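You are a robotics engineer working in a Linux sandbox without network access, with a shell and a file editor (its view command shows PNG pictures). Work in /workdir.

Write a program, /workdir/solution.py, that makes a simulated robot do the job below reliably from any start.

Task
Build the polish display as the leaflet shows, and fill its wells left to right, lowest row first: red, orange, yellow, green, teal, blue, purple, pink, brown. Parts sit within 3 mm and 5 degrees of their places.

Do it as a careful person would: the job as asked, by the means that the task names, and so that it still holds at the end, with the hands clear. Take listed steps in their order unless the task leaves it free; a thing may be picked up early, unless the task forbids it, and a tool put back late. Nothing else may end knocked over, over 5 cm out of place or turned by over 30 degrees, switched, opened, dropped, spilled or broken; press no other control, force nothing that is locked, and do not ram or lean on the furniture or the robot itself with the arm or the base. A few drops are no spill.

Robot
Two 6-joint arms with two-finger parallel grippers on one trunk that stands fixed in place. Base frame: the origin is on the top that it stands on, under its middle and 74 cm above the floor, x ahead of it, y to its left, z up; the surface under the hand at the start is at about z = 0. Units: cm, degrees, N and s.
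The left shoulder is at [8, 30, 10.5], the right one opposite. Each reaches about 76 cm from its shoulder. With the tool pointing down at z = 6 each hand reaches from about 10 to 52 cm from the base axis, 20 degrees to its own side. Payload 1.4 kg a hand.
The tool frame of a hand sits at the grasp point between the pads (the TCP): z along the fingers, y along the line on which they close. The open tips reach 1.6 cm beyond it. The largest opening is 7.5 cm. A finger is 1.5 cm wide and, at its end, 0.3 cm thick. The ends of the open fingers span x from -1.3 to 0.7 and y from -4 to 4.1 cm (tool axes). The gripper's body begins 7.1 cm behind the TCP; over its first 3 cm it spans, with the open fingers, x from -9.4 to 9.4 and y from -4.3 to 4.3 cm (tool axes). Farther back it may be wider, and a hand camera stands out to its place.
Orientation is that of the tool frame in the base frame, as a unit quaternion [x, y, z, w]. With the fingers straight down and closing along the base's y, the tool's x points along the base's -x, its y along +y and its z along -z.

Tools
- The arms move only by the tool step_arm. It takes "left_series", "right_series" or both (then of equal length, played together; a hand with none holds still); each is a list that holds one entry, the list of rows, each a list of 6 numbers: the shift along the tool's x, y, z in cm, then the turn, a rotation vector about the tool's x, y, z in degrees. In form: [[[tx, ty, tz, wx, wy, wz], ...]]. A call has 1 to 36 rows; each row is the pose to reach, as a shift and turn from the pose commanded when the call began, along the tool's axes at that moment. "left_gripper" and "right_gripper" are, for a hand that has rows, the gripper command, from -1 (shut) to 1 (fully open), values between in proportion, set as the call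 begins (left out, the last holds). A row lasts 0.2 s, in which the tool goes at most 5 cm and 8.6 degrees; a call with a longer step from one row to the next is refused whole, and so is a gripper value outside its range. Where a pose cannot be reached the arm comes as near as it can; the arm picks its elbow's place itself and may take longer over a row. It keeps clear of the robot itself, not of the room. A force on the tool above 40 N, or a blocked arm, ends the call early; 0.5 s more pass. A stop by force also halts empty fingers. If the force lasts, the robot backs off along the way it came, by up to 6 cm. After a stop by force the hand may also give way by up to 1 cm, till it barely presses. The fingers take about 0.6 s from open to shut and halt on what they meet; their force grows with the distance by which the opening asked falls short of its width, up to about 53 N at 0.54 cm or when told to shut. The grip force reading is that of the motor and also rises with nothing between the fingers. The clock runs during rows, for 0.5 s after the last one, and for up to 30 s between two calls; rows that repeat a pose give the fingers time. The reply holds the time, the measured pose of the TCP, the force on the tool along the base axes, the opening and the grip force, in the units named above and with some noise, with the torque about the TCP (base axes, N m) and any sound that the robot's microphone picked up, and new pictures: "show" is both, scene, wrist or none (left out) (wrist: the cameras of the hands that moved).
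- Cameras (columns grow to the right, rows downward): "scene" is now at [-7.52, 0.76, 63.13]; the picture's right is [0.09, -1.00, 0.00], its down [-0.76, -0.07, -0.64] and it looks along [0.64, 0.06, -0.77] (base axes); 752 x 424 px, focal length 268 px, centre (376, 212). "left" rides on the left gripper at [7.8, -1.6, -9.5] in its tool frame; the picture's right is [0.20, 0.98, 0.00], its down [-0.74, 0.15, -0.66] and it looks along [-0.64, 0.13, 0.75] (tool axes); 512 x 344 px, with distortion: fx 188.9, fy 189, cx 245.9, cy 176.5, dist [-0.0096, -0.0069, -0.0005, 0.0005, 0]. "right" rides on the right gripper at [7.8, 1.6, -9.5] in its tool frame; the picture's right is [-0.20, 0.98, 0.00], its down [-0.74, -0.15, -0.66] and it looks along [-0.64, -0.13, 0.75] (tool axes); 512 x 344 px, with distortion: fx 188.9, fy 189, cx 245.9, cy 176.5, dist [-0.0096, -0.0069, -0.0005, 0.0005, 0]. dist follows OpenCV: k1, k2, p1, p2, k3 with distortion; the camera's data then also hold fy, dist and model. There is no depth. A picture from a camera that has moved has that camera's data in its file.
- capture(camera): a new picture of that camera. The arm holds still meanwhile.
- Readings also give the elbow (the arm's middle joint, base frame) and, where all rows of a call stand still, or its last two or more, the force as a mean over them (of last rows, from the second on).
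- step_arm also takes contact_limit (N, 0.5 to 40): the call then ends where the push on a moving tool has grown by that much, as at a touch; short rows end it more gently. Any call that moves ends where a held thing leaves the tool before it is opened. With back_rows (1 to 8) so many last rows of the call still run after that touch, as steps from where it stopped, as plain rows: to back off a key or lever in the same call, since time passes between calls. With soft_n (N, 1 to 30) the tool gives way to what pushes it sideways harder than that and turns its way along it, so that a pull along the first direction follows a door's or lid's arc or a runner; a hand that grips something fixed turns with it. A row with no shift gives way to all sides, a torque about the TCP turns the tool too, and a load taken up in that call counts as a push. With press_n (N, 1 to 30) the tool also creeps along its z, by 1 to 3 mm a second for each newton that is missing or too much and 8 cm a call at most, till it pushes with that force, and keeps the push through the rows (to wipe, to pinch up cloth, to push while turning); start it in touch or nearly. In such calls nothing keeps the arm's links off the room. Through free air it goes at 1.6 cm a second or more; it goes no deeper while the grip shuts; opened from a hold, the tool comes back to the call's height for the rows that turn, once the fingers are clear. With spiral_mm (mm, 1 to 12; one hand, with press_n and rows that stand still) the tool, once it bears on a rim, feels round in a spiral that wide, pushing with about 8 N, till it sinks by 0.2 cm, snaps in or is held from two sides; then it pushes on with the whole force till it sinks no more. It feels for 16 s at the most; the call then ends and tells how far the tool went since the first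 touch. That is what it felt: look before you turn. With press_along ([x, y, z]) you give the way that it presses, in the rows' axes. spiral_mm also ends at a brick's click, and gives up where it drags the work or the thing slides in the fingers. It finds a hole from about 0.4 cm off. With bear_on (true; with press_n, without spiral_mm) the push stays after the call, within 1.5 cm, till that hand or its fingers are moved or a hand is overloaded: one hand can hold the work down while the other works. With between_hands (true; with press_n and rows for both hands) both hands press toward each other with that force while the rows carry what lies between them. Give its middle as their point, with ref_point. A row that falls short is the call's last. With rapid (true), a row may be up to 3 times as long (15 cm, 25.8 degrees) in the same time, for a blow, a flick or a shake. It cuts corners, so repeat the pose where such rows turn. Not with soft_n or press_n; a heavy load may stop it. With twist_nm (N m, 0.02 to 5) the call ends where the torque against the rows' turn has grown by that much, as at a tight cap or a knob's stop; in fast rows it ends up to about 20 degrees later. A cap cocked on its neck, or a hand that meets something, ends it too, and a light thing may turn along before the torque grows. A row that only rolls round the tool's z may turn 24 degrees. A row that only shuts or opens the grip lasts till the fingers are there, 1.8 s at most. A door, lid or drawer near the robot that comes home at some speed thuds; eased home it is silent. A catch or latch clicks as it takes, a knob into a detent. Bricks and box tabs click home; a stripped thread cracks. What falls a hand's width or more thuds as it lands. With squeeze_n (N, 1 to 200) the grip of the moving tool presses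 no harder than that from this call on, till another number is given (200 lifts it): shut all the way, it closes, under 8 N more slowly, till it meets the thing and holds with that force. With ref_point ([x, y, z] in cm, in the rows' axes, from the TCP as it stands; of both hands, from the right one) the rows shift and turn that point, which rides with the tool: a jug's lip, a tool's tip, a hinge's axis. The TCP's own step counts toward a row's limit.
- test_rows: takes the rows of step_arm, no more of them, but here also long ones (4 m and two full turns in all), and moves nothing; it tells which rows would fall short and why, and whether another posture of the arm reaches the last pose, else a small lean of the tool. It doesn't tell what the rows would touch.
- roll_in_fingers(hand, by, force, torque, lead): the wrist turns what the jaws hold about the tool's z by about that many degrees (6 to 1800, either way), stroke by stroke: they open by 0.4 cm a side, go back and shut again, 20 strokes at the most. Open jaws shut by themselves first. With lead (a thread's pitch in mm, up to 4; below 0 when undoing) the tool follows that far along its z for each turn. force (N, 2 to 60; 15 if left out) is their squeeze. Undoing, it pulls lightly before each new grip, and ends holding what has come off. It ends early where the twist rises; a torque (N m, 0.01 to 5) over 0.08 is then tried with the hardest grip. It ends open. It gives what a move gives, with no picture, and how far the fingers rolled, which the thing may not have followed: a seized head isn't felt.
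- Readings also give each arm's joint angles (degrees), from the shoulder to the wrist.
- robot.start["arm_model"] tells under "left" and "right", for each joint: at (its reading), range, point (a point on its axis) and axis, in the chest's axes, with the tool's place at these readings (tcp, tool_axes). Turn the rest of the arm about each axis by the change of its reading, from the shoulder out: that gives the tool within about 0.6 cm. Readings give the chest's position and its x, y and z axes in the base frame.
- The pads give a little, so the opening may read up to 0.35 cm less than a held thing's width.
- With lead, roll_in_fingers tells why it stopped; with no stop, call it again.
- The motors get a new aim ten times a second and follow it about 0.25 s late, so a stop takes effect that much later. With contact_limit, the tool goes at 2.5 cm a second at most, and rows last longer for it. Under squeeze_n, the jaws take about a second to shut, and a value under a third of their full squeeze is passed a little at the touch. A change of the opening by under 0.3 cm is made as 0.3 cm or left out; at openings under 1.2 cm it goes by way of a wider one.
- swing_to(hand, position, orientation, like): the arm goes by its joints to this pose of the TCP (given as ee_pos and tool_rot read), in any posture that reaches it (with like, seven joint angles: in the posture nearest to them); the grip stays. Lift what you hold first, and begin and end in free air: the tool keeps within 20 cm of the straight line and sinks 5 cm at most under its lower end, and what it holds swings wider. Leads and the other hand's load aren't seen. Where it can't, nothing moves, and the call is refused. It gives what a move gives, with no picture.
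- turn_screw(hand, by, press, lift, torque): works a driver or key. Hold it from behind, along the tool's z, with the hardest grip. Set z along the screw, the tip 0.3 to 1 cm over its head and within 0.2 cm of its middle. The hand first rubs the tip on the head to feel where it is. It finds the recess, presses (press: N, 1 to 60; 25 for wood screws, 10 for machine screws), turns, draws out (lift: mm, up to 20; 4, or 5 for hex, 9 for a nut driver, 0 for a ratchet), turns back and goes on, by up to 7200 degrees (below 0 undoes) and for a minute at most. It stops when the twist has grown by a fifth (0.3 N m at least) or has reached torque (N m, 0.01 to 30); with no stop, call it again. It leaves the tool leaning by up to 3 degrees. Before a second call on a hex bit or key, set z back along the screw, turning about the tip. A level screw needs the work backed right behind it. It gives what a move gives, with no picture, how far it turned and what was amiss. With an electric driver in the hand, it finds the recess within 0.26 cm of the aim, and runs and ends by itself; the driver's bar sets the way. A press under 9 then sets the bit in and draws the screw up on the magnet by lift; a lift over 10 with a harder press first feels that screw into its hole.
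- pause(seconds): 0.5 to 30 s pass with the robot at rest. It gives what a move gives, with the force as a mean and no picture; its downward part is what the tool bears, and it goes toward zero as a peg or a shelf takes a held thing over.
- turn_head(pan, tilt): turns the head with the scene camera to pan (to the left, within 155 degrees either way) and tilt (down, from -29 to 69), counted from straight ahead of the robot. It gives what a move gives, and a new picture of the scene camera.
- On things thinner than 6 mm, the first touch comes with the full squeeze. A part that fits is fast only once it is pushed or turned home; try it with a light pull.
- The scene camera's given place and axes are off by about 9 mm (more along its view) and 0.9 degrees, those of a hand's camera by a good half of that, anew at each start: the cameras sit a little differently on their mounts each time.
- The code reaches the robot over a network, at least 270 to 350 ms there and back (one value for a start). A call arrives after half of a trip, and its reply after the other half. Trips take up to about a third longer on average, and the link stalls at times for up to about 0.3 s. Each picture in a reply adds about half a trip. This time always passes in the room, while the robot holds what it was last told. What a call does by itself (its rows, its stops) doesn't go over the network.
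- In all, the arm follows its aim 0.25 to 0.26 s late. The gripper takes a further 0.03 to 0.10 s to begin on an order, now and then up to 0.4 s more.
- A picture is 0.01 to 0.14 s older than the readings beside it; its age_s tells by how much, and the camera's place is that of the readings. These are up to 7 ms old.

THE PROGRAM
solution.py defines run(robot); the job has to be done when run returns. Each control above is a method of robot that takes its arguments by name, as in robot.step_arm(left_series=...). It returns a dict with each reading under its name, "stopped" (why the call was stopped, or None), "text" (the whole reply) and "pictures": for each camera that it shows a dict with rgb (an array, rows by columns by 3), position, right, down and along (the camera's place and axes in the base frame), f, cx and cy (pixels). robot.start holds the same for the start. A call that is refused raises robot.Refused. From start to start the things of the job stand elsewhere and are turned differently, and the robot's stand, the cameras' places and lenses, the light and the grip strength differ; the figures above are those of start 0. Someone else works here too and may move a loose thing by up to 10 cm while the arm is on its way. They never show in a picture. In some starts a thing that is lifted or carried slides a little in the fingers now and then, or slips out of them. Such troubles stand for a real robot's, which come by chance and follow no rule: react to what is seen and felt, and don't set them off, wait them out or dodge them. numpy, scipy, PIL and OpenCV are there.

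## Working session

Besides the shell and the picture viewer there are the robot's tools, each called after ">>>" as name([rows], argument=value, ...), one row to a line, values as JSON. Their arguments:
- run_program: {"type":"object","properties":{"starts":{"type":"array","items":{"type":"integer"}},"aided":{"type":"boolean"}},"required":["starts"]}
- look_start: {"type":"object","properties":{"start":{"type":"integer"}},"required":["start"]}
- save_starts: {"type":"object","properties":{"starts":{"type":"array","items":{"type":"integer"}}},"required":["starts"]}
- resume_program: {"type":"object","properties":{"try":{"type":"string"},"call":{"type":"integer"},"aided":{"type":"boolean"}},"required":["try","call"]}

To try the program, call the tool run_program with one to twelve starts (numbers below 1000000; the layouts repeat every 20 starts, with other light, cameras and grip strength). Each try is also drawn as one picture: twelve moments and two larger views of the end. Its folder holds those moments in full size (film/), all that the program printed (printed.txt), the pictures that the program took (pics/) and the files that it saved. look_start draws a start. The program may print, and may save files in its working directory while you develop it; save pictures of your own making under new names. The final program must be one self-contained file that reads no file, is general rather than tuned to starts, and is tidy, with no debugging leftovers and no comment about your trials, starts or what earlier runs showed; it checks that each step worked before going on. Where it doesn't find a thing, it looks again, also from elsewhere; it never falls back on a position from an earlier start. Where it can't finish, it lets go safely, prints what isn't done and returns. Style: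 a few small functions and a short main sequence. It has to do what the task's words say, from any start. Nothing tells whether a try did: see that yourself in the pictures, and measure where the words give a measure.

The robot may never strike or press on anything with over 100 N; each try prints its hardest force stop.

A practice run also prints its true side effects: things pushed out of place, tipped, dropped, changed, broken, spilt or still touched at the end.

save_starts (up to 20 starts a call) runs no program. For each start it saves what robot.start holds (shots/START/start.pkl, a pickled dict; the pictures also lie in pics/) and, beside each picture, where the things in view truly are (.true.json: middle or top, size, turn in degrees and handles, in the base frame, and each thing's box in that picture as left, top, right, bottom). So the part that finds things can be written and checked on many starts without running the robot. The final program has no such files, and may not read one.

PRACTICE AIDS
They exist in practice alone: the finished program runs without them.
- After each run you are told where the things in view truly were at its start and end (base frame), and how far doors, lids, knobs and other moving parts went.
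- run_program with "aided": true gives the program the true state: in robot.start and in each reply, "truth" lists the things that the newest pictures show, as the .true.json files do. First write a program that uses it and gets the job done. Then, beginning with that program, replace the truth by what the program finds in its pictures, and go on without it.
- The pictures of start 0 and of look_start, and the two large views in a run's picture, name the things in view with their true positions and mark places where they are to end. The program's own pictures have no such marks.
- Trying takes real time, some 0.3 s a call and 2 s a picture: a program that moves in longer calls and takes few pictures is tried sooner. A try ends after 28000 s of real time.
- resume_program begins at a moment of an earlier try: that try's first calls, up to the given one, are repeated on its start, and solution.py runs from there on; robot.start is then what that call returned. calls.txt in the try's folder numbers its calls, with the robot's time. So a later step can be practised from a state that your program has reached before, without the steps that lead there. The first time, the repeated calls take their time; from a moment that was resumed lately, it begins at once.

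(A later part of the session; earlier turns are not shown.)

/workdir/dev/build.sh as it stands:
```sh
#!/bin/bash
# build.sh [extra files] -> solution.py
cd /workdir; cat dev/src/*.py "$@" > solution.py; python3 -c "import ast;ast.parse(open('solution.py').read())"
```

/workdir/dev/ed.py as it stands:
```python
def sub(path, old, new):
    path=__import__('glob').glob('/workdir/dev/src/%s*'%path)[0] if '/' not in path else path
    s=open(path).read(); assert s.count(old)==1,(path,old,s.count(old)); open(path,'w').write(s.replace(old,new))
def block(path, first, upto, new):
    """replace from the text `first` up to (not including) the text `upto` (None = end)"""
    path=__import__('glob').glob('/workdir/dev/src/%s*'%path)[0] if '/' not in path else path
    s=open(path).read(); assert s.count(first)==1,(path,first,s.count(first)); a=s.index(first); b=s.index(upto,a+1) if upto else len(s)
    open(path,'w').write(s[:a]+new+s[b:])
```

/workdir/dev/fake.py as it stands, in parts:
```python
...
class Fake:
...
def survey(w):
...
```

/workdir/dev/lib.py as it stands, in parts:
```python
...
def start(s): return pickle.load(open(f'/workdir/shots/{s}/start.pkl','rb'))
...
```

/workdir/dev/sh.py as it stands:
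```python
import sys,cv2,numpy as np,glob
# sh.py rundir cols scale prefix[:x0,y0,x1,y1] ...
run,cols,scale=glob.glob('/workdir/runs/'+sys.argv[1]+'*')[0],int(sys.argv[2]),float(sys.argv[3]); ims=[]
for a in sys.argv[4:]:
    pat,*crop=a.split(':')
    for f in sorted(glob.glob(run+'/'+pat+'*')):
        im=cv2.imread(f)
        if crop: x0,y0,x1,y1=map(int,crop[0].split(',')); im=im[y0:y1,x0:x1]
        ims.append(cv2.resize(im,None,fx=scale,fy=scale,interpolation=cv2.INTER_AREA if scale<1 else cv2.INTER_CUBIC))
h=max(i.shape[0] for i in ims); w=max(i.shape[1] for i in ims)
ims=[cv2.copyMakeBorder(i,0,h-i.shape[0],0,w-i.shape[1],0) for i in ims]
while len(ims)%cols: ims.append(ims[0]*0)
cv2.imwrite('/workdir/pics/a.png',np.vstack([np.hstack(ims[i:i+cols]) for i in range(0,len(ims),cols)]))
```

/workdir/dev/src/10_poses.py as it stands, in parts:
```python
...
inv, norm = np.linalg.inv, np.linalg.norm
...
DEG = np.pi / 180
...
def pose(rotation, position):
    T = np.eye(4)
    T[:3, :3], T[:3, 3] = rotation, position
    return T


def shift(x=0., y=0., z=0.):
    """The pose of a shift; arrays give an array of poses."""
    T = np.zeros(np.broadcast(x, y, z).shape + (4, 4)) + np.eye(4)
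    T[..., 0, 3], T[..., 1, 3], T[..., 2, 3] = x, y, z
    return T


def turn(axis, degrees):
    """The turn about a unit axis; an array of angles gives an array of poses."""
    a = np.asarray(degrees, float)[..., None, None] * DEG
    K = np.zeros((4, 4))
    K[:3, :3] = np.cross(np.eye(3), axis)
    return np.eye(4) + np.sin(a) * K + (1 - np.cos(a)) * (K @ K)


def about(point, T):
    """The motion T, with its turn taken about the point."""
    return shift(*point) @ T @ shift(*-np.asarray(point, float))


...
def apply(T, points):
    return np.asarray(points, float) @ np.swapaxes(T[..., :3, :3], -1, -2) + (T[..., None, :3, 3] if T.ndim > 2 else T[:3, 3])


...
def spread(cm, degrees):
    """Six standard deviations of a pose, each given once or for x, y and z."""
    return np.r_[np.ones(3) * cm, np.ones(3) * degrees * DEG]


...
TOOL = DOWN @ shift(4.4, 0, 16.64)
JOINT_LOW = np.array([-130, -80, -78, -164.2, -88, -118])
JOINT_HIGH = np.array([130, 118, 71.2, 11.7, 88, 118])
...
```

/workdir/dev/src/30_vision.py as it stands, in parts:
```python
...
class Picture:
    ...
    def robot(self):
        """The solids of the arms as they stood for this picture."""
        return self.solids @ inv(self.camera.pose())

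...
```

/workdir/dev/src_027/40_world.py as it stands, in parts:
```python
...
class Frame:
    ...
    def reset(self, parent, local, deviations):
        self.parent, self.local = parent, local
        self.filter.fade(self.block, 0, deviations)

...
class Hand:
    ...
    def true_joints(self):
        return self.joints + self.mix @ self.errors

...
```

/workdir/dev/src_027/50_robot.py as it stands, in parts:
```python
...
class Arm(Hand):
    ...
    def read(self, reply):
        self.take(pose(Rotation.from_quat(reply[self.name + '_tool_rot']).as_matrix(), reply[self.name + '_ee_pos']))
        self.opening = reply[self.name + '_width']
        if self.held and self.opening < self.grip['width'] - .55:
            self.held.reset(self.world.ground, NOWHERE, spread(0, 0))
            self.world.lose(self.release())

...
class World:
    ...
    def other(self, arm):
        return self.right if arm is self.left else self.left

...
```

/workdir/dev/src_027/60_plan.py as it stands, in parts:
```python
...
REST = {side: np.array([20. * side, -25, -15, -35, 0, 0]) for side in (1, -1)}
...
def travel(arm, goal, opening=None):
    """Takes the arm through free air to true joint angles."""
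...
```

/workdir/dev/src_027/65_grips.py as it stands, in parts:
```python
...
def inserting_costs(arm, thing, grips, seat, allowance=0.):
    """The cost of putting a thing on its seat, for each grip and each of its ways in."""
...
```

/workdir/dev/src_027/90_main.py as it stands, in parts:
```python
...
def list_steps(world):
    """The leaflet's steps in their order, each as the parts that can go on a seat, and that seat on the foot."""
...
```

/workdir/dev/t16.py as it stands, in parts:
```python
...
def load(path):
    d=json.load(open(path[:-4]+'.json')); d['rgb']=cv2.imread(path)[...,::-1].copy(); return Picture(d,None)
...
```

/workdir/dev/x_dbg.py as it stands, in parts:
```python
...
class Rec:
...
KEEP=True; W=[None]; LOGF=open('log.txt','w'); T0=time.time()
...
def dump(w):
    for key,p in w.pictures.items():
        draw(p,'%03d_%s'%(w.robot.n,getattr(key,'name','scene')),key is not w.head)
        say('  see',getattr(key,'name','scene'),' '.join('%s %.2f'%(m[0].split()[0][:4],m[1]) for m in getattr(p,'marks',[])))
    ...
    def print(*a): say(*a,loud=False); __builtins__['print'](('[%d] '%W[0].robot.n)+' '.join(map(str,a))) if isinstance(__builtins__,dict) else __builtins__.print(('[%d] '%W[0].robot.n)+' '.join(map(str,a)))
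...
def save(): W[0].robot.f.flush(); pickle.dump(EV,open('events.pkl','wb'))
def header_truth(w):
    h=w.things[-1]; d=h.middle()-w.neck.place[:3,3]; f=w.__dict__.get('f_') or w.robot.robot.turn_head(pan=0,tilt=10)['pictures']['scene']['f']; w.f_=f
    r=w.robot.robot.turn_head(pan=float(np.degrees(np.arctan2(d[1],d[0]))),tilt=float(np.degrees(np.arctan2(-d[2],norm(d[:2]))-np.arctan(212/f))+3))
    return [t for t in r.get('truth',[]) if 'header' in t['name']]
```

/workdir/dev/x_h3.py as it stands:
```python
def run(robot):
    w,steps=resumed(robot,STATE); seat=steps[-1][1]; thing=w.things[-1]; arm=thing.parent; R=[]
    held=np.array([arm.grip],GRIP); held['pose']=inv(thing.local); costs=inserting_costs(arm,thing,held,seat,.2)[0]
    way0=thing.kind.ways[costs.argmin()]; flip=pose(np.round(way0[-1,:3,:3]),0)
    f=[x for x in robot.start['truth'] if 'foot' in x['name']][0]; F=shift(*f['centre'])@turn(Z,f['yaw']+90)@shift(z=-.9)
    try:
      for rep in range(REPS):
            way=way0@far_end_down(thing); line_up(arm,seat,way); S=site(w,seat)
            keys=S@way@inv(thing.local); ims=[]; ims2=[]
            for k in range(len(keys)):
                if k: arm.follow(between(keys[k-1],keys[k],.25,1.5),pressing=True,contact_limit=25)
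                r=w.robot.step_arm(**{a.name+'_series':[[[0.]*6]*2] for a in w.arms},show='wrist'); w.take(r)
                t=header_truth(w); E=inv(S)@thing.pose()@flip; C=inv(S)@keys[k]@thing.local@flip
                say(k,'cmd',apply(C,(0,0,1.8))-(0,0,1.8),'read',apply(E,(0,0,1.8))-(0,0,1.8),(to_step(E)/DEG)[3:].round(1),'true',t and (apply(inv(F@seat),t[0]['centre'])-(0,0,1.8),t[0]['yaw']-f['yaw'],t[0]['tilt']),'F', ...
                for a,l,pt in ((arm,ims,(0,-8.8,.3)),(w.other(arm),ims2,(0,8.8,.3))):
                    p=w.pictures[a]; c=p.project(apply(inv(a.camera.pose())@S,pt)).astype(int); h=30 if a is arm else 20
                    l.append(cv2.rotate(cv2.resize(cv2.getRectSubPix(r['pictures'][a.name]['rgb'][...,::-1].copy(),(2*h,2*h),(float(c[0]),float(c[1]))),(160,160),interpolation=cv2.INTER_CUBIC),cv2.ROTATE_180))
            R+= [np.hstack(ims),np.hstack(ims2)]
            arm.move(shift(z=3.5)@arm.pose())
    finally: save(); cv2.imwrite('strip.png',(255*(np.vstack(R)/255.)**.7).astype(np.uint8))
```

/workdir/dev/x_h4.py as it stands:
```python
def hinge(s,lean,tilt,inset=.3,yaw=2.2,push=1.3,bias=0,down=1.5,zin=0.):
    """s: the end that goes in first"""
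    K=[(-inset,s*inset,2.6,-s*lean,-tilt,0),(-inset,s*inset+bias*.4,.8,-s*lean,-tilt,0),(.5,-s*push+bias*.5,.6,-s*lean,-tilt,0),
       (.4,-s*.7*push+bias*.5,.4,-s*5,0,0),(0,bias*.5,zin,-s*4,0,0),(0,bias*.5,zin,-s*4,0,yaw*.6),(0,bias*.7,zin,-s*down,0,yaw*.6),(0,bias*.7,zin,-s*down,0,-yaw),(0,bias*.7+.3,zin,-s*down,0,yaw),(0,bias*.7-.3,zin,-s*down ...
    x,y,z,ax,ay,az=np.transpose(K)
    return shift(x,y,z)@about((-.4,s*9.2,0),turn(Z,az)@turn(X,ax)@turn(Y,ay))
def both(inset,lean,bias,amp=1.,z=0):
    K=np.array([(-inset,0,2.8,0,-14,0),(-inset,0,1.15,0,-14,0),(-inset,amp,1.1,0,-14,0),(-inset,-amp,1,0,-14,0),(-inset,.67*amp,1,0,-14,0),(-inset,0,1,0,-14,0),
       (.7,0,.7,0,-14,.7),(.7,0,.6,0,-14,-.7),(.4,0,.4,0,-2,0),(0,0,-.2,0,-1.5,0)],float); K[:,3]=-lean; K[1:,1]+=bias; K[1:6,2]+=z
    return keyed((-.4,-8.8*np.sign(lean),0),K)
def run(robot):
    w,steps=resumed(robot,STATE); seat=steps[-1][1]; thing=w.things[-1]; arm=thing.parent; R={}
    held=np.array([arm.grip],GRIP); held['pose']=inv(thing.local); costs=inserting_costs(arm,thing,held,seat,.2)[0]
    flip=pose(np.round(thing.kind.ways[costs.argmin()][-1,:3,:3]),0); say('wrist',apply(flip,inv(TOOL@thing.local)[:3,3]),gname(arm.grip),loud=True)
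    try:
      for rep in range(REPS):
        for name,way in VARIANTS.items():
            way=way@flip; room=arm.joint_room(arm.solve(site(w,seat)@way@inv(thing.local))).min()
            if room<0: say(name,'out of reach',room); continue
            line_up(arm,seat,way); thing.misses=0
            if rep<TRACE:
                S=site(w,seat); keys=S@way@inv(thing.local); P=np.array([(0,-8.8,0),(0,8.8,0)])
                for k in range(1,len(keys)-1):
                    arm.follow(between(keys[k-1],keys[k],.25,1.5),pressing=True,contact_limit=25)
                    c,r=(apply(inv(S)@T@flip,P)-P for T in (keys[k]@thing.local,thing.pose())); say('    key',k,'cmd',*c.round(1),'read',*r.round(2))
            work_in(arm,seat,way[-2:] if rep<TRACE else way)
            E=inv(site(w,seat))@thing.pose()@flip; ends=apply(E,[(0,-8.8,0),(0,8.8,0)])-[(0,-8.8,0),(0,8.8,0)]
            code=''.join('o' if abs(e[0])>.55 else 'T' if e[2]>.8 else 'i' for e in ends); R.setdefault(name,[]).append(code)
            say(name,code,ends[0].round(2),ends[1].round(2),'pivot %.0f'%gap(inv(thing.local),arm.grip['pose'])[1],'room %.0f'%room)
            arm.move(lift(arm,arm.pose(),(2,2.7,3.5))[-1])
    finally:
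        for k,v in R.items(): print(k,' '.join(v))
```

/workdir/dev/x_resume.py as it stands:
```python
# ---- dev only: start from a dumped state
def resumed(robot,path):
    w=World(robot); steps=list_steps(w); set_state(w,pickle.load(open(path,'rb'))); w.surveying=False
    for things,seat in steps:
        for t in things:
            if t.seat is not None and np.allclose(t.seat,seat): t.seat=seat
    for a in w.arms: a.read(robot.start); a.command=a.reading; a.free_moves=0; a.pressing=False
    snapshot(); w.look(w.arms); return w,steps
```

```bash
cd /workdir; sed -n 1,75p dev/fake.py | cut -c1-240
```

```text
# offline kinematic stand-in: python3 dev/fake.py layouts...
exec(open('/workdir/dev/lib.py').read())
import traceback
def tpose(t,shape):
    if shape is BOTTLE and t['tilt']>45:
        return shift(*t['centre'])@turn(Z,t['yaw']+RANDOM.choice([0,90,180,270]))@turn(Y,90)@shift(z=-3.2)
    return shift(*t['centre'])@turn(Z,t['yaw']+90)@shift(z=-t['size'][2]/2)
LY=0
class Fake:
    Refused=KeyboardInterrupt
    def __init__(s,n):
        s.start=start(n); s.T={a:tool_pose(s.start,a) for a in ('left','right')}; s.w={'left':7.5,'right':7.5}; s.calls=0; s.rows=0; s.gw=0; s.pics=0
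    def step_arm(s,**k):
        s.calls+=1
        for a in s.T:
            if a+'_series' in k:
                rows=np.array(k[a+'_series'][0]); assert 0<len(rows)<=36,len(rows); s.rows+=len(rows); s.pics+='show' in k
                P=[np.eye(4)]+[to_pose(r*spread(1,1)) for r in rows]
                for A,B in zip(P,P[1:]): g=gap(A,B); assert g[0]<=5 and g[1]<=8.6,g
                s.T[a]=s.T[a]@P[-1]
            if a+'_gripper' in k: s.w[a]=3.75*(k[a+'_gripper']+1) or s.gw
        r={'pictures':{},'stopped':None}
        for a in s.T: r.update({a+'_ee_pos':s.T[a][:3,3],a+'_tool_rot':Rotation.from_matrix(s.T[a][:3,:3]).as_quat(),a+'_width':s.w[a]})
        return r
def survey(w):
    T=truth(w.n); used=[]
    key={'foot':'foot','side panel':'panel','shelf':'shelf','rail':'rail','header':'header'}
    for th in w.things:
        if th.kind is LEAFLETS: continue
        c=[t for t in T if key.get(th.name,th.name.split()[0]+' gel') in t['name'] and t not in used]
        if c: used.append(c[0]); P=tpose(c[0],th.shape)
        elif th.name=='header':
            p=min((t for t in w.things if t.kind is PANELS),key=lambda t:t.local[1,3]); P=p.local@shift(0,-5,-.1)@turn(Z,90)
        elif th.name=='side panel': P=w.things[2].local@shift(y=5.4)
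        elif th.name=='rail':
            p=min((t for t in w.things if t.kind is PANELS),key=lambda t:t.local[1,3]); P=p.local@shift(0,-9.6,-.1)@turn(Z,90)
        else: print('missing',th.name); P=shift(20,-8-3*len(used)%9,0)
        th.reset(w.ground,P,spread(.01,.1)); th.found=True
    F=w.foot.pose(); L=w.things[0]; L.reset(w.ground,F@shift(25,-2,13.3)@turn(Y,-60),spread(0,0)); L.found=True
    for a in w.arms:
        a.move(shift(0,-2*a.side,6)@a.pose()@turn(Y,-20)); travel(a,REST[a.side])
def search(w): w.stale=False
World.observe=lambda s,t=None,g=0:(1,100)
_ci=close_in
def close_in(arm,thing,grip):
    arm.world.robot.gw=grip['width']; _ci(arm,thing,grip); G=grip['pose']
    LOG.append('%s%s%.1f/%d@%.0f'%(arm.name[0].upper(),'' if grip['flat'] else 'c',grip['width'],round(np.degrees(np.arccos(-G[2,2]))),G[1,3]))
if __name__=='__main__':
  for n in map(int,sys.argv[1:]):
    t0=time.time(); rb=Fake(n); w=World(rb); w.n=n; steps=list_steps(w); out=[]
    try:
        survey(w)
        for things,seat in steps:
            LOG=[]; install(w,things,seat); out.append(things[0].name[:3]+':'+'>'.join(LOG))
    except Trouble as e: out.append('FAIL '+str(e))
    print(n,'%ds'%(time.time()-t0),rb.calls,'calls',rb.pics,'pics',' '.join(out),flush=True)
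```

```bash
cd /workdir; cat > dev/t50.py <<'EOF'
import sys
ARGS=sys.argv[1:]; __name__='x'
exec(open('/workdir/dev/fake.py').read())
def built(n):
    rb=Fake(n); w=World(rb); w.n=n; steps=list_steps(w); survey(w); used=[]
    for things,seat in steps[:-1]:
        t=next(t for t in things if t.seat is None); t.seat=seat; t.reset(w.foot,seat,spread(0,0))
    return w,steps
if ARGS:
  for n in map(int,ARGS):
    w,steps=built(n); th=w.things[-1]; seat=steps[-1][1]; G=th.kind.grips; out=[]
    for arm in w.arms:
        c=inserting_costs(arm,th,G,seat).min(1)
        for width in (1.6,3.6):
            ok=(G['width']==width)&np.isfinite(c)
            if ok.any():
                wr=(G['pose']@inv(TOOL))[:,:3,3]; i=np.flatnonzero(ok)[np.abs(wr[ok,1]).argmin()]; j=np.flatnonzero(ok)[np.abs(G['pose'][ok,1,3]).argmin()]
                out.append('%s%.1f n%d |wy|>=%.0f(wx%.0f,wz%.0f,gy%.0f,c%.0f) gy>=%.0f'%(arm.name[0].upper(),width,ok.sum(),abs(wr[i,1]),wr[i,0],wr[i,2],G['pose'][i,1,3],c[i],abs(G['pose'][j,1,3])))
    print(n,w.foot.pose()[:2,3].round(0),' | '.join(out),flush=True)
EOF
export OMP_NUM_THREADS=1 OPENBLAS_NUM_THREADS=1; (python3 dev/t50.py $(seq 0 9) > /tmp/a.txt & python3 dev/t50.py $(seq 10 19) > /tmp/b.txt; wait); cat /tmp/a.txt /tmp/b.txt
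```

```text
0 [34.  9.] L1.6 n6 |wy|>=13(wx0,wz14,gy-0,c4) gy>=0 | R1.6 n40 |wy|>=13(wx0,wz14,gy-0,c3) gy>=0
1 [38. 15.] R1.6 n16 |wy|>=20(wx0,wz10,gy-6,c6) gy>=6
2 [38.  6.] L1.6 n26 |wy|>=13(wx0,wz14,gy-0,c4) gy>=0 | R1.6 n38 |wy|>=13(wx0,wz14,gy-0,c4) gy>=0
3 [39. 16.] R1.6 n34 |wy|>=15(wx0,wz14,gy-3,c4) gy>=3
missing brown bottle
4 [38.  5.] L1.6 n16 |wy|>=13(wx0,wz14,gy-0,c4) gy>=0 | R1.6 n32 |wy|>=13(wx0,wz14,gy-0,c3) gy>=0
5 [35.  1.] L1.6 n58 |wy|>=9(wx0,wz17,gy-0,c3) gy>=0 | R1.6 n46 |wy|>=13(wx0,wz14,gy-0,c4) gy>=0
missing brown bottle
6 [31. 10.] L1.6 n12 |wy|>=9(wx0,wz17,gy-0,c4) gy>=0 | R1.6 n48 |wy|>=9(wx0,wz17,gy-0,c4) gy>=0
7 [36. 14.] R1.6 n32 |wy|>=13(wx0,wz14,gy-0,c3) gy>=0
8 [32. 12.] L1.6 n2 |wy|>=13(wx0,wz14,gy-0,c6) gy>=0 | R1.6 n40 |wy|>=13(wx0,wz14,gy-0,c3) gy>=0
9 [38. 16.] R1.6 n26 |wy|>=18(wx0,wz14,gy-5,c5) gy>=5
10 [38. 23.] R1.6 n16 |wy|>=22(wx0,wz6,gy-6,c7) gy>=6
11 [37. 14.] R1.6 n28 |wy|>=15(wx0,wz14,gy-3,c4) gy>=3
12 [31.  8.] L1.6 n24 |wy|>=9(wx0,wz17,gy-0,c4) gy>=0 | R1.6 n48 |wy|>=9(wx0,wz17,gy-0,c3) gy>=0
13 [37. 13.] R1.6 n34 |wy|>=13(wx0,wz14,gy-0,c3) gy>=0
14 [36. 12.] L1.6 n2 |wy|>=13(wx0,wz14,gy-0,c5) gy>=0 | R1.6 n32 |wy|>=13(wx0,wz14,gy-0,c4) gy>=0
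15 [35.  4.] L1.6 n34 |wy|>=9(wx0,wz17,gy-0,c4) gy>=0 | R1.6 n50 |wy|>=9(wx0,wz17,gy-0,c3) gy>=0
16 [35.  8.] L1.6 n14 |wy|>=13(wx0,wz14,gy-0,c5) gy>=0 | R1.6 n38 |wy|>=13(wx0,wz14,gy-0,c3) gy>=0
17 [38. 16.] R1.6 n18 |wy|>=20(wx0,wz10,gy-6,c6) gy>=6
18 [37. 11.] R1.6 n32 |wy|>=13(wx0,wz14,gy-0,c3) gy>=0
19 [38. 12.] R1.6 n38 |wy|>=13(wx0,wz14,gy-0,c3) gy>=0
```

```bash
cd /workdir; python3 - <<'EOF'
exec(open('dev/ed.py').read())
p='/workdir/dev/x_h4.py'
sub(p,"def both(","""def ends_way(s,K):
    '''keys: x and z of the first end, y toward the second end, x and z of the second end, tilt'''
    x,z,y,x2,z2,tilt=np.transpose(K)
    return shift(x,-s*y,z)@about((-.4,s*9.2,0),turn(Z,s*(x2-x)/17.6/DEG)@turn(X,-s*(z2-z)/17.6/DEG)@turn(Y,-tilt))
def loops(s,tilt=3,z2=.2,y=(-1.4,.6),x=.9,z=0,n=2,lean=12):
    h=lean*DEG*17.6
    return ends_way(s,[(-.3,2.6,-.3,-.3,2.6+h,12),(-.3,.8,-.45,-.3,.8+h,12),(.5,.6,1.1,.5,.6+h,12),(.4,.4,.7,.4,1.9,0),(0,z,-.2,-.4,1.4,0),(0,z,y[0],-.5,1.4,tilt)]
      +[(0,z,y[0],-x,z2,tilt),(0,z,y[0],x,z2,tilt),(0,z,y[1],x*.7,z2,tilt),(0,z,y[1],-x*.7,z2,tilt)]*n+[(0,z,-.3,0,z2,0),(0,-.3,-.2,0,-.5,0)])
def both(""")
sub(p,"R.setdefault(name,[]).append(code)","""t=header_truth(w)
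            tt=(apply(inv(F@seat),t[0]['centre'])-(0,0,1.8),t[0]['yaw']-f['yaw'],t[0]['tilt']) if t else None
            R.setdefault(name,[]).append(code+('?' if not t else '+' if tt[0][2]<.38 and abs(tt[0][0])<.3 else '-'))""")
sub(p,"'room %.0f'%room)","'room %.0f'%room,'true',*tt or ())")
sub(p,"    try:\n","    f=[x for x in robot.start['truth'] if 'foot' in x['name']][0]; F=shift(*f['centre'])@turn(Z,f['yaw']+90)@shift(z=-.9)\n    try:\n")
sub(p,"if room<0: say","if room<-3: say")
sub('/workdir/dev/x_dbg.py',"-np.arctan(212/f))+3))","-np.arctan(212/f))+4.5))")
EOF
cat > /tmp/cfg.py <<'EOF'
STATE='/workdir/state_026_start9_451.pkl'; REPS=7; KEEP=False; TRACE=1
VARIANTS={'loop':loops(-1),'tilt7':loops(-1,tilt=7,z=.2),'both':both(.2,2,-.4)}
EOF
dev/build.sh dev/x_dbg.py dev/state.py dev/x_resume.py dev/x_h4.py /tmp/cfg.py
```

```text
(no output)
```

>>> resume_program(try="026_start9", call=451, aided=true)

```text
start 9: the program ran to its end; ended at 2158 s after 326 calls; force stops 0; side effects: riser sign is still touched; picture: runs/033_start9/film.png
truly, at the start (base frame, cm): marble display foot middle [37.5, 15.7, 0.9], turned -90.0 degrees; stepped side panel middle [33.7, 53.1, 11.0], turned -86.0 degrees; stepped side panel middle [34.1, 47.7, 11.0], turned -86.0 degrees; white display shelf middle [35.2, 32.6, 1.6], turned 4.0 degrees; square red gel bottle middle [54.8, -11.4, 1.3], turned -75.0 degrees; square orange gel bottle middle [32.1, -25.4, 4.0], turned -90.0 degrees; square yellow gel bottle middle [48.9, -27.6, 4.0], turned 72.0 degrees; white display shelf middle [37.3, -5.0, 1.6], turned 0.0 degrees; square green gel bottle middle [42.5, -25.4, 4.0], turned -90.0 degrees; square teal gel bottle middle [12.9, -18.0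, 3.2], turned 156.0 degrees; square blue gel bottle middle [42.5, -19.2, 4.0], turned -90.0 degrees; white display shelf middle [37.3, -12.2, 1.6], turned 0.0 degrees; square purple gel bottle middle [37.3, -25.4, 4.0], turned -90.0 degrees; square pink gel bottle middle [32.1, -19.2, 4.0], turned -90.0 degrees; square brown gel bottle middle [15.3, -11.3, 3.2], turned -85.0 degrees; gold front rail middle [34.8, 38.1, 1.7], turned 4.0 degrees
truly, at the end (base frame, cm): marble display foot middle [37.5, 15.7, 0.9], turned -90.0 degrees; stepped side panel middle [37.5, 6.9, 10.6], turned -90.0 degrees; stepped side panel middle [37.5, 24.5, 10.6], turned -90.0 degrees; white display shelf middle [42.6, 15.7, 11.8], turned -90.0 degrees; square red gel bottle middle [32.6, 20.9, 7.8], turned 0.0 degrees; square orange gel bottle middle [32.6, 15.7, 7.8], turned 0.0 degrees; square yellow gel bottle middle [32.6, 10.5, 7.8], turned -179.0 degrees; white display shelf middle [37.6, 15.7, 8.3], turned -90.0 degrees; square green gel bottle middle [37.6, 20.9, 11.3], turned -90.0 degrees; square teal gel bottle middle [37.6, 15.7, 11.3], turned -89.0 degrees; square blue gel bottle middle [37.6, 10.5, 11.3], turned -90.0 degrees; white display shelf middle [32.6, 15.7, 4.8], turned 90.0 degrees; square purple gel bottle middle [42.6, 20.8, 14.8], turned 0.0 degrees; square pink gel bottle middle [42.6, 15.7, 14.8], turned -1.0 degrees; square brown gel bottle middle [42.6, 10.5, 14.8], turned 0.0 degrees; pink header sign middle [45.9, 16.1, 24.7], turned -88.0 degrees
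[1] [1] wrist [  0.04 -18.44  14.57] 1.6/60@(0.0,-6.1,2.5)
[304] loop io- io+ io- ii- ii- iT- ii+
[304] tilt7 io+ ii- ii- ii- ii- ii- ii+
[304] both TT- ii- ii- ii- ii- TT- TT-
```

```bash
cd /workdir; grep "pivot\|reach\|key" runs/033_start9/log.txt | cut -c1-150 | awk 'NR<=18 || /pivot/'
```

```text
[12]     key 1 cmd [-0.3 -0.5  1. ] [-0.3 -0.9  4.6] read [-0.21 -0.57  1.2 ] [-0.11 -0.96  4.9 ]
[13]     key 2 cmd [0.5 1.1 0.8] [0.5 0.7 4.4] read [0.12 1.01 0.8 ] [0.04 0.64 4.39]
[14]     key 3 cmd [0.4 0.7 0.4] [0.4 0.6 1.9] read [0.17 0.78 0.52] [0.24 0.71 2.05]
[15]     key 4 cmd [-0.  -0.2  0. ] [-0.4 -0.3  1.4] read [0.17 0.   0.45] [-0.18 -0.08  2.11]
[16]     key 5 cmd [-0.  -1.4  0.1] [-0.5 -1.5  1.5] read [ 0.19 -1.01  0.36] [-0.42 -1.09  2.02]
[17]     key 6 cmd [-0.  -1.4  0. ] [-0.9 -1.4  0.2] read [ 0.17 -1.08  0.33] [-0.72 -1.11  0.77]
[18]     key 7 cmd [ 0.  -1.4  0. ] [ 0.9 -1.4  0.2] read [ 0.09 -0.92  0.31] [ 0.15 -0.93  0.95]
[19]     key 8 cmd [0.  0.6 0. ] [0.6 0.6 0.2] read [-0.15  0.75  0.35] [-0.07  0.74  0.87]
[20]     key 9 cmd [-0.   0.6  0. ] [-0.6  0.6  0.2] read [0.06 0.54 0.29] [-0.5   0.53  0.56]
[21]     key 10 cmd [-0.  -1.4  0. ] [-0.9 -1.4  0.2] read [ 0.11 -1.06  0.3 ] [-0.78 -1.09  0.74]
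[22]     key 11 cmd [ 0.  -1.4  0. ] [ 0.9 -1.4  0.2] read [ 0.06 -1.    0.27] [ 0.14 -1.01  0.87]
[23]     key 12 cmd [0.  0.6 0. ] [0.6 0.6 0.2] read [-0.25  0.68  0.36] [-0.15  0.67  0.87]
[24]     key 13 cmd [-0.   0.6  0. ] [-0.6  0.6  0.2] read [0.03 0.69 0.26] [-0.44  0.68  0.54]
[25]     key 14 cmd [-0.  -0.3  0. ] [ 0.  -0.3  0.2] read [ 0.04 -0.11  0.23] [-0.35 -0.11  0.53]
[27] loop io [-0.14 -0.04  0.29] [-0.85 -0.06  0.16] pivot 4 room 14 true [-0.6 -0.1  0.4] 3.0 1
[36]     key 1 cmd [-0.3 -0.5  1. ] [-0.3 -0.9  4.6] read [-0.22 -0.44  1.2 ] [-0.13 -0.82  4.85]
[37]     key 2 cmd [0.5 1.1 0.8] [0.5 0.7 4.4] read [0.08 0.96 0.83] [0.06 0.59 4.44]
[38]     key 3 cmd [0.4 0.7 0.4] [0.4 0.6 1.9] read [0.15 0.81 0.68] [0.11 0.75 2.19]
[51] tilt7 io [-0.03 -0.09  0.12] [ 0.62 -0.1  -0.05] pivot 5 room 26 true [ 0.  -0.2  0.2] 0.0 1
[71] both TT [0.07 0.11 0.82] [-0.16  0.1   1.08] pivot 4 room 19 true [-0.5  0.3  1.1] 2.0 3
[81] loop io [-0.06 -0.1   0.01] [ 0.72 -0.12  0.13] pivot 5 room 15 true [ 0.1 -0.3  0.3] 1.0 1
[91] tilt7 ii [-0.17  0.01  0.26] [-0.23  0.01  0.57] pivot 7 room 18 true [-0.7 -0.1  0.6] 4.0 3
[100] both ii [0.09 0.03 0.5 ] [-0.37  0.02  0.57] pivot 5 room 15 true [-0.7  0.3  0.6] 4.0 5
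[114] loop io [-0.07 -0.05  0.01] [-0.58 -0.06  0.29] pivot 5 room 12 true [-0.6 -0.2  0.3] 4.0 1
[130] tilt7 ii [-0.21 -0.05  0.16] [-0.37 -0.05  0.32] pivot 7 room 22 true [-0.7 -0.2  0.4] 4.0 2
[145] both ii [0.05 0.06 0.55] [-0.51  0.06  0.66] pivot 4 room 19 true [-0.8  0.2  0.7] 4.0 7
[161] loop ii [-0.06 -0.05  0.04] [-0.38 -0.05  0.25] pivot 5 room 17 true [-0.6 -0.1  0.3] 4.0 1
[171] tilt7 ii [-0.22  0.02  0.19] [-0.11  0.02  0.51] pivot 8 room 23 true [-0.7  0.   0.5] 4.0 3
[186] both ii [0.04 0.06 0.61] [-0.38  0.05  0.7 ] pivot 4 room 18 true [-0.8  0.2  0.7] 4.0 7
[196] loop ii [-0.11 -0.01  0.08] [-0.47 -0.02  0.51] pivot 6 room 18 true [-0.6 -0.1  0.4] 4.0 2
[208] tilt7 ii [-0.19 -0.01  0.29] [-0.04 -0.01  0.44] pivot 8 room 24 true [-0.7 -0.1  0.5] 4.0 3
[223] both ii [-0.24 -0.06  0.29] [-0.2  -0.06  0.17] pivot 8 room 18 true [-0.7  0.   0.4] 4.0 3
[233] loop iT [0.03 0.02 0.43] [-0.25  0.01  1.01] pivot 5 room 25 true [-0.8  0.1  0.8] 4.0 5
[247] tilt7 ii [-0.11 -0.01  0.04] [-0.5  -0.01  0.29] pivot 7 room 18 true [-0.6  0.   0.3] 4.0 2
[258] both TT [0.02 0.24 0.94] [-0.26  0.23  1.12] pivot 3 room 21 true [-0.5  0.3  1.1] 2.0 6
[274] loop ii [-0.   -0.01  0.15] [ 0.47 -0.01  0.18] pivot 4 room 20 true [ 0.  -0.5  0.2] 0.0 1
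[288] tilt7 ii [0.04 0.03 0.13] [0.44 0.03 0.24] pivot 4 room 19 true [ 0.1 -0.5  0.2] 0.0 1
[303] both TT [-0.02  0.12  0.94] [-0.55  0.11  1.23] pivot 3 room 12 true [-0.4  0.2  1.1] 2.0 1
```

```bash
cd /workdir; ls runs/033_start9 | grep -E "^d(20[5-9]|28[5-9])" | tr '\n' ' '; grep -A2 -B3 "^\[208\] tilt7\|^\[288\] tilt7" runs/033_start9/log.txt | grep see | cut -c1-250; python3 dev/sh.py 033_start9 2 1.6 d208_left:300,150,800,560 d208_right:350,200,850,610 d288_left:300,150,800,560 d288_right:350,200,850,610
```

```text
d208_left.jpg d208_right.jpg d288_left.jpg d288_right.jpg [208]   see left shel 0.85 shel 0.92 side 0.97 side 0.91 head 0.94
[208]   see right shel 0.87 side 0.71 head 0.69
[212]   see left shel 0.86 shel 0.93 side 0.90 side 0.94 head 0.81
[212]   see right side 0.98 side 0.95 shel 0.35 head 0.57
[288]   see left shel 0.86 shel 0.75 side 0.88 side 0.81 head 0.91
[288]   see right shel 0.77 side 0.69 side 0.87 head 0.80
[292]   see left shel 0.83 side 0.88 shel 0.78 side 0.90 head 0.95
[292]   see right side 0.97 side 0.78 shel 0.65 head 0.86
```

View /workdir/pics/a.png

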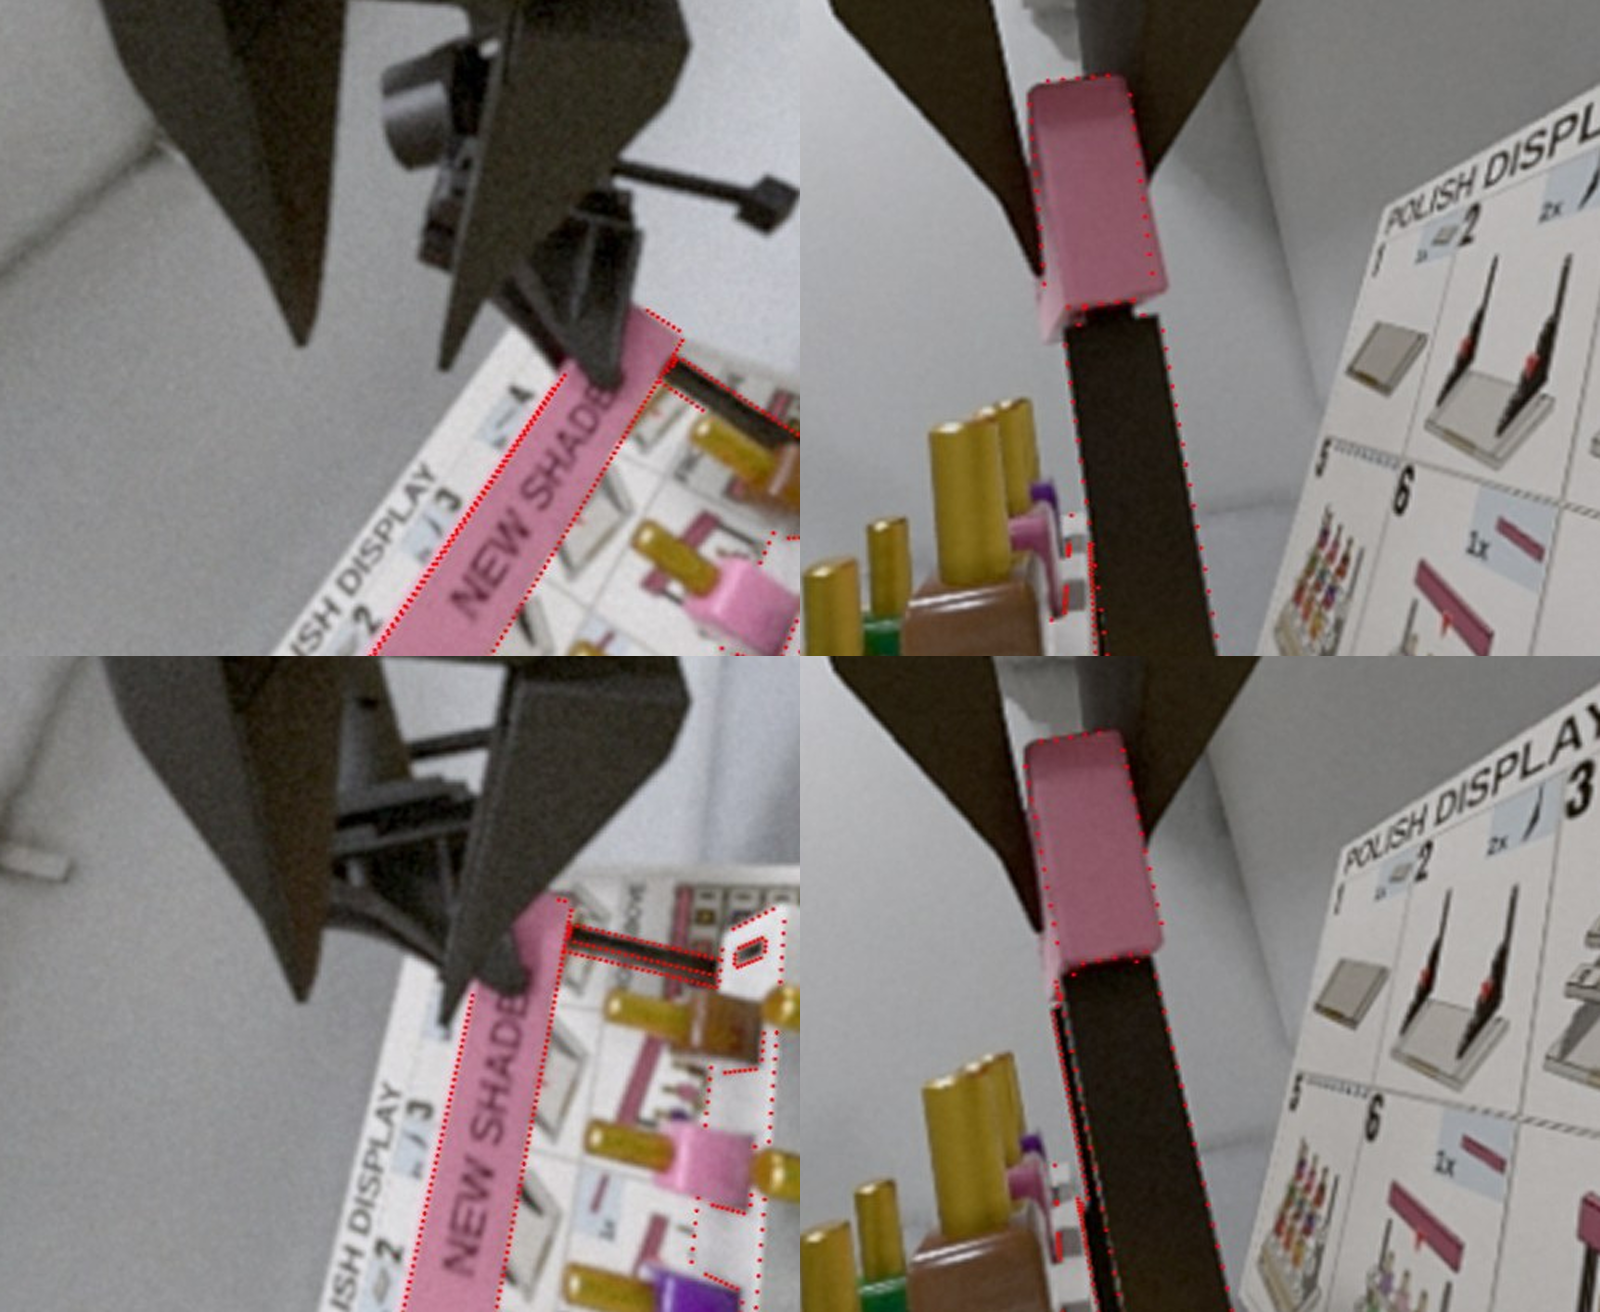

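```bash
cd /workdir
python3 - <<'EOF'
exec(open('/workdir/dev/ed.py').read())
p='/workdir/dev/x_h4.py'
sub(p,"            if rep<TRACE:\n","            if KEEP: HT.append((w.robot.n,'free',header_truth(w)))\n            if rep<TRACE:\n")
sub(p,"            tt=(apply","            HT.append((w.robot.n,'pressed',t))\n            tt=(apply")
sub(p,"    finally:\n","    finally:\n        save(); pickle.dump(HT,open('ht.pkl','wb'))\n")
sub(p,"def hinge(","HT=[]\ndef hinge(")
EOF
cat > /tmp/cfg.py <<'EOF'
STATE='/workdir/state_026_start9_451.pkl'; REPS=10; KEEP=True; TRACE=0
VARIANTS={'loop':loops(-1,n=1,x=.6)}
EOF
dev/build.sh dev/x_dbg.py dev/state.py dev/x_resume.py dev/x_h4.py /tmp/cfg.py; cat dev/t41.py | cut -c1-220; cat dev/v_wide.py | head -5
```

```text
# t41.py VARIANT runs... : estimator variants against truth
exec(open('/workdir/dev/rp.py').read())
V=sys.argv[1]
if os.path.exists('/workdir/dev/v_%s.py'%V.split(':')[0]): ARG=[float(x) for x in V.split(':')[1:]]; exec(open('/workdir/dev/v_%s.py'%V.split(':')[0]).read())
R={}; S={}
for run in sys.argv[2:]:
    for w,n,t,r in replay(run):
        if t is None: continue
        k=t.name.split()[-1]
        if t.parent is w.ground:
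            S.setdefault(k,[]).append(r[0]); e=error(w,t)
            if e is not None: R.setdefault(k+' pick',[]).append(np.r_[e[:3],0,0])
            continue
        if norm((t.middle()-w.foot.middle())[:2])>13 or len(w.pictures)<2: continue
        e=error(w,t)
        if e is not None and t.pose()[2,2]>.9 and t.parent in w.arms: R.setdefault(k+' held',[]).append(e); S.setdefault(k+' held',[]).append(r[0])
pickle.dump((R,S),open('/tmp/t41_%s.pkl'%sys.argv[2],'wb'))
def _off(self, pixels, normals, reach):
    d = np.arange(-reach - 1, reach + 1.1, .5)
    line = pixels[:, None] + d[:, None] * normals[:, None]
    slope = self.tone_slope(.7, line, normals)
    if self.tones[0] in ('white', 'black'): strength=slope
```

>>> resume_program(try="026_start9", call=451, aided=true)

```text
start 9: the program crashed; ended at 1546 s after 63 calls; force stops 1, the hardest at 40 N; side effects: riser sign is still touched; picture: runs/034_start9/film.png
truly, at the start (base frame, cm): marble display foot middle [37.5, 15.7, 0.9], turned -90.0 degrees; stepped side panel middle [33.7, 53.1, 11.0], turned -86.0 degrees; stepped side panel middle [34.1, 47.7, 11.0], turned -86.0 degrees; white display shelf middle [35.2, 32.6, 1.6], turned 4.0 degrees; square red gel bottle middle [54.8, -11.4, 1.3], turned -75.0 degrees; square orange gel bottle middle [32.1, -25.4, 4.0], turned -90.0 degrees; square yellow gel bottle middle [48.9, -27.6, 4.0], turned 72.0 degrees; white display shelf middle [37.3, -5.0, 1.6], turned 0.0 degrees; square green gel bottle middle [42.5, -25.4, 4.0], turned -90.0 degrees; square teal gel bottle middle [12.9, -18.0, 3.2], turned 156.0 degrees; square blue gel bottle middle [42.5, -19.2, 4.0], turned -90.0 degrees; white display shelf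 middle [37.3, -12.2, 1.6], turned 0.0 degrees; square purple gel bottle middle [37.3, -25.4, 4.0], turned -90.0 degrees; square pink gel bottle middle [32.1, -19.2, 4.0], turned -90.0 degrees; square brown gel bottle middle [15.3, -11.3, 3.2], turned -85.0 degrees; gold front rail middle [34.8, 38.1, 1.7], turned 4.0 degrees
truly, at the end (base frame, cm): marble display foot middle [37.5, 15.7, 0.9], turned -90.0 degrees; stepped side panel middle [37.5, 6.9, 10.6], turned -90.0 degrees; stepped side panel middle [37.5, 24.5, 10.6], turned -90.0 degrees; white display shelf middle [42.6, 15.7, 11.8], turned -90.0 degrees; square red gel bottle middle [32.6, 20.9, 7.8], turned 0.0 degrees; square orange gel bottle middle [32.6, 15.7, 7.8], turned 0.0 degrees; square yellow gel bottle middle [32.6, 10.5, 7.8], turned -179.0 degrees; white display shelf middle [37.6, 15.7, 8.3], turned -90.0 degrees; square green gel bottle middle [37.6, 20.9, 11.3], turned -90.0 degrees; square teal gel bottle middle [37.6, 15.7, 11.3], turned -89.0 degrees; square blue gel bottle middle [37.6, 10.5, 11.3], turned -90.0 degrees; white display shelf middle [32.6, 15.7, 4.8], turned 90.0 degrees; square purple gel bottle middle [42.6, 20.8, 14.8], turned 0.0 degrees; square pink gel bottle middle [42.6, 15.6, 14.8], turned -1.0 degrees; square brown gel bottle middle [42.6, 10.4, 14.8], turned 0.0 degrees; gold front rail middle [29.1, 15.7, 3.5], turned -90.0 degrees
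[1] [1] wrist [  0.05 -18.44  14.57] 1.6/60@(0.0,-6.1,2.5)
[54] loop ii? ii? ii? ii?
Traceback (most recent call last):
  File "solution.py", line 1909, in run
    line_up(arm,seat,way); thing.misses=0
    ~~~~~~~^^^^^^^^^^^^^^
  File "solution.py", line 1401, in line_up
    travel(arm, hover)
    ~~~~~~^^^^^^^^^^^^
  File "solution.py", line 1120, in travel
    raise Trouble(f'the {arm.name} arm was stopped on its way')
<run_path>.Trouble: the right arm was stopped on its way
```

```bash
cd /workdir; grep "STOP\|pivot" runs/034_start9/log.txt | cut -c1-200; python3 - <<'EOF'
import pickle,numpy as np
f=open('/workdir/runs/034_start9/rec.pkl','rb'); L=[]
try:
    while 1: L.append(pickle.load(f))
except Exception: pass
for n,(name,k,r) in enumerate(L):
    if n>=len(L)-4: print(n,r['right_joint angles'],r['right_wrist_force'],r['stopped'],{a:(np.round(np.array(b)[0][[0,-1]],1).tolist(),len(b[0])) if 'series' in a else b for a,b in k.items()})
print([(n,k,bool(t)) for n,k,t in pickle.load(open('/workdir/runs/034_start9/ht.pkl','rb'))])
EOF
```

```text
[15] loop ii [ 0.07 -0.06  0.11] [ 0.27 -0.06  0.04] pivot 2 room 14 true
[30] loop ii [ 0.   -0.02  0.1 ] [ 0.15 -0.02  0.32] pivot 2 room 9 true
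[43] loop ii [-0.   -0.09  0.03] [ 0.15 -0.09  0.16] pivot 2 room 6 true
[52] loop ii [ 0.02 -0.04  0.07] [ 0.17 -0.04  0.18] pivot 3 room 8 true
[54] STOP stopped in row 9 (right hand): the force on the tool passed its limit at 40 N (the reading
51 [32.9, 50.2, 0.0, 25.2, 63.0, 41.0, -34.0] [-1.9, -1.2, -1.8] None {'right_series': ([[0.0, 0.0, 0.1, -0.1, 1.3, -0.0], [-0.1, -0.2, 1.5, 0.2, 5.1, 3.5]], 23), 'contact_limit': 25}
52 [32.9, 50.2, 0.0, 25.2, 63.0, 41.0, -34.0] [-3.2, -1.2, -0.9] None {'left_series': ([[0.0, 0.0, 0.0, 0.0, 0.0, 0.0], [0.0, 0.0, 0.0, 0.0, 0.0, 0.0]], 2), 'right_series': ([[0.0, 0.0, 0.0, 0.0, 0.0, 0.0], [0.0, 0.0, 0.0, 0.0, 0.0, 0.0]], 2), 'show': 'wrist'}
53 [32.9, 52.6, 0.0, 16.1, 69.4, 41.1, -34.2] [-2.5, -3.4, -0.5] None {'right_series': ([[-0.9, 0.2, -0.5, 0.2, -0.7, -0.1], [-1.5, 0.8, -1.2, 0.2, -0.7, -0.1]], 3)}
54 [32.5, 57.5, 0.0, 7.5, 69.4, 40.8, -36.3] [6.1, 2.3, 1.3] stopped in row 9 (right hand): the force on the tool passed its limit at 40 N (the readings are from after the stop); the commanded pose is now the measured one {'right_series': ([[-0.5, -0.2, -0.1, 0.6, -0.9, -1.1], [-2.4, 0.4, -1.8, 7.0, -11.6, -11.9]], 9)}
[(12, 'free', False), (15, 'pressed', False), (27, 'free', False), (30, 'pressed', False), (40, 'free', False), (43, 'pressed', False), (49, 'free', False), (52, 'pressed', False)]
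```

```bash
cd /workdir; python3 - <<'EOF'
exec(open('/workdir/dev/ed.py').read())
p='/workdir/dev/x_dbg.py'
sub(p,"def header_truth(w):\n","""def header_truth(w):
    for a in w.arms[::-1]:
        t=[t for t in w.robot.robot.capture(camera=a.name).get('truth',[]) if 'header' in t['name']]
        if t: return t
""")
sub('10','JOINT_LOW = np.array([-130, -80, -78, ','JOINT_LOW = np.array([-130, -80, -72, ')
p='/workdir/dev/x_h4.py'
sub(p,"if room<-3: say","if room<-6: say")
EOF
dev/build.sh dev/x_dbg.py dev/state.py dev/x_resume.py dev/x_h4.py /tmp/cfg.py
```

```text
(no output)
```

>>> resume_program(try="026_start9", call=451, aided=true)

```text
start 9: the program ran to its end; ended at 1731 s after 172 calls; force stops 0; side effects: riser sign is still touched; picture: runs/035_start9/film.png
truly, at the start (base frame, cm): marble display foot middle [37.5, 15.7, 0.9], turned -90.0 degrees; stepped side panel middle [33.7, 53.1, 11.0], turned -86.0 degrees; stepped side panel middle [34.1, 47.7, 11.0], turned -86.0 degrees; white display shelf middle [35.2, 32.6, 1.6], turned 4.0 degrees; square red gel bottle middle [54.8, -11.4, 1.3], turned -75.0 degrees; square orange gel bottle middle [32.1, -25.4, 4.0], turned -90.0 degrees; square yellow gel bottle middle [48.9, -27.6, 4.0], turned 72.0 degrees; white display shelf middle [37.3, -5.0, 1.6], turned 0.0 degrees; square green gel bottle middle [42.5, -25.4, 4.0], turned -90.0 degrees; square teal gel bottle middle [12.9, -18.0, 3.2], turned 156.0 degrees; square blue gel bottle middle [42.5, -19.2, 4.0], turned -90.0 degrees; white display shelf middle [37.3, -12.2, 1.6], turned 0.0 degrees; square purple gel bottle middle [37.3, -25.4, 4.0], turned -90.0 degrees; square pink gel bottle middle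 [32.1, -19.2, 4.0], turned -90.0 degrees; square brown gel bottle middle [15.3, -11.3, 3.2], turned -85.0 degrees; gold front rail middle [34.8, 38.1, 1.7], turned 4.0 degrees
truly, at the end (base frame, cm): marble display foot middle [37.5, 15.7, 0.9], turned -90.0 degrees; stepped side panel middle [37.5, 6.9, 10.6], turned -90.0 degrees; stepped side panel middle [37.6, 24.5, 10.6], turned -90.0 degrees; white display shelf middle [42.6, 15.7, 11.8], turned -90.0 degrees; square red gel bottle middle [32.7, 20.9, 7.8], turned 0.0 degrees; square orange gel bottle middle [32.6, 15.7, 7.8], turned 0.0 degrees; square yellow gel bottle middle [32.6, 10.5, 7.8], turned -179.0 degrees; white display shelf middle [37.6, 15.7, 8.3], turned -90.0 degrees; square green gel bottle middle [37.6, 20.9, 11.3], turned -90.0 degrees; square teal gel bottle middle [37.6, 15.7, 11.3], turned -89.0 degrees; square blue gel bottle middle [37.6, 10.5, 11.3], turned -90.0 degrees; white display shelf middle [32.6, 15.7, 4.8], turned 90.0 degrees; square purple gel bottle middle [42.7, 20.8, 14.8], turned 0.0 degrees; square pink gel bottle middle [42.7, 15.6, 14.8], turned -1.0 degrees; square brown gel bottle middle [42.6, 10.4, 14.8], turned 0.0 degrees; gold front rail middle [29.1, 15.7, 3.5], turned -90.0 degrees
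[1] [1] wrist [  0.04 -18.44  14.57] 1.6/60@(0.0,-6.1,2.5)
[111] loop ii? iT? iT? iT? ii? ii? ii? ii? ii? ii?
```

```bash
cd /workdir; grep "STOP\|pivot" runs/035_start9/log.txt | cut -c1-100; python3 - <<'EOF'
exec(open('/workdir/dev/ed.py').read())
p='/workdir/dev/x_dbg.py'
block(p,"def header_truth(w):","    h=w.things[-1]","""def header_truth(w):
    t=_header_truth(w)
    if not t:
        for a in w.arms:
            if not a.held: travel(a,REST[a.side])
    return t or _header_truth(w)
def _header_truth(w):
""")
p='/workdir/dev/x_h4.py'
sub(p,"            if KEEP: HT.append((w.robot.n,'free',header_truth(w)))\n","            if KEEP:\n                q=w.other(arm).true_joints(); HT.append((w.robot.n,'free',header_truth(w))); travel(w.other(arm),q)\n")
EOF
dev/build.sh dev/x_dbg.py dev/state.py dev/x_resume.py dev/x_h4.py /tmp/cfg.py
```

```text
[11] loop ii [ 0.04 -0.06  0.14] [ 0.27 -0.06  0.08] pivot 1 room 8 true
[20] loop iT [0.17 0.11 0.66] [0.35 0.11 1.14] pivot 2 room 7 true
[35] loop iT [0.01 0.1  0.57] [-0.48  0.09  1.05] pivot 3 room 4 true
[46] loop iT [0.04 0.1  0.37] [-0.39  0.08  0.84] pivot 3 room 4 true
[55] loop ii [0.04 0.09 0.26] [-0.26  0.08  0.62] pivot 4 room 3 true
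[66] loop ii [0.05 0.1  0.22] [-0.16  0.1   0.48] pivot 4 room 2 true
[77] loop ii [0.02 0.09 0.08] [-0.11  0.09  0.29] pivot 4 room 2 true
[88] loop ii [0.03 0.07 0.07] [-0.12  0.07  0.27] pivot 4 room 1 true
[101] loop ii [0.02 0.01 0.18] [-0.11  0.01  0.34] pivot 4 room 2 true
[110] loop ii [0.03 0.02 0.04] [-0.33  0.01  0.24] pivot 3 room 1 true
```

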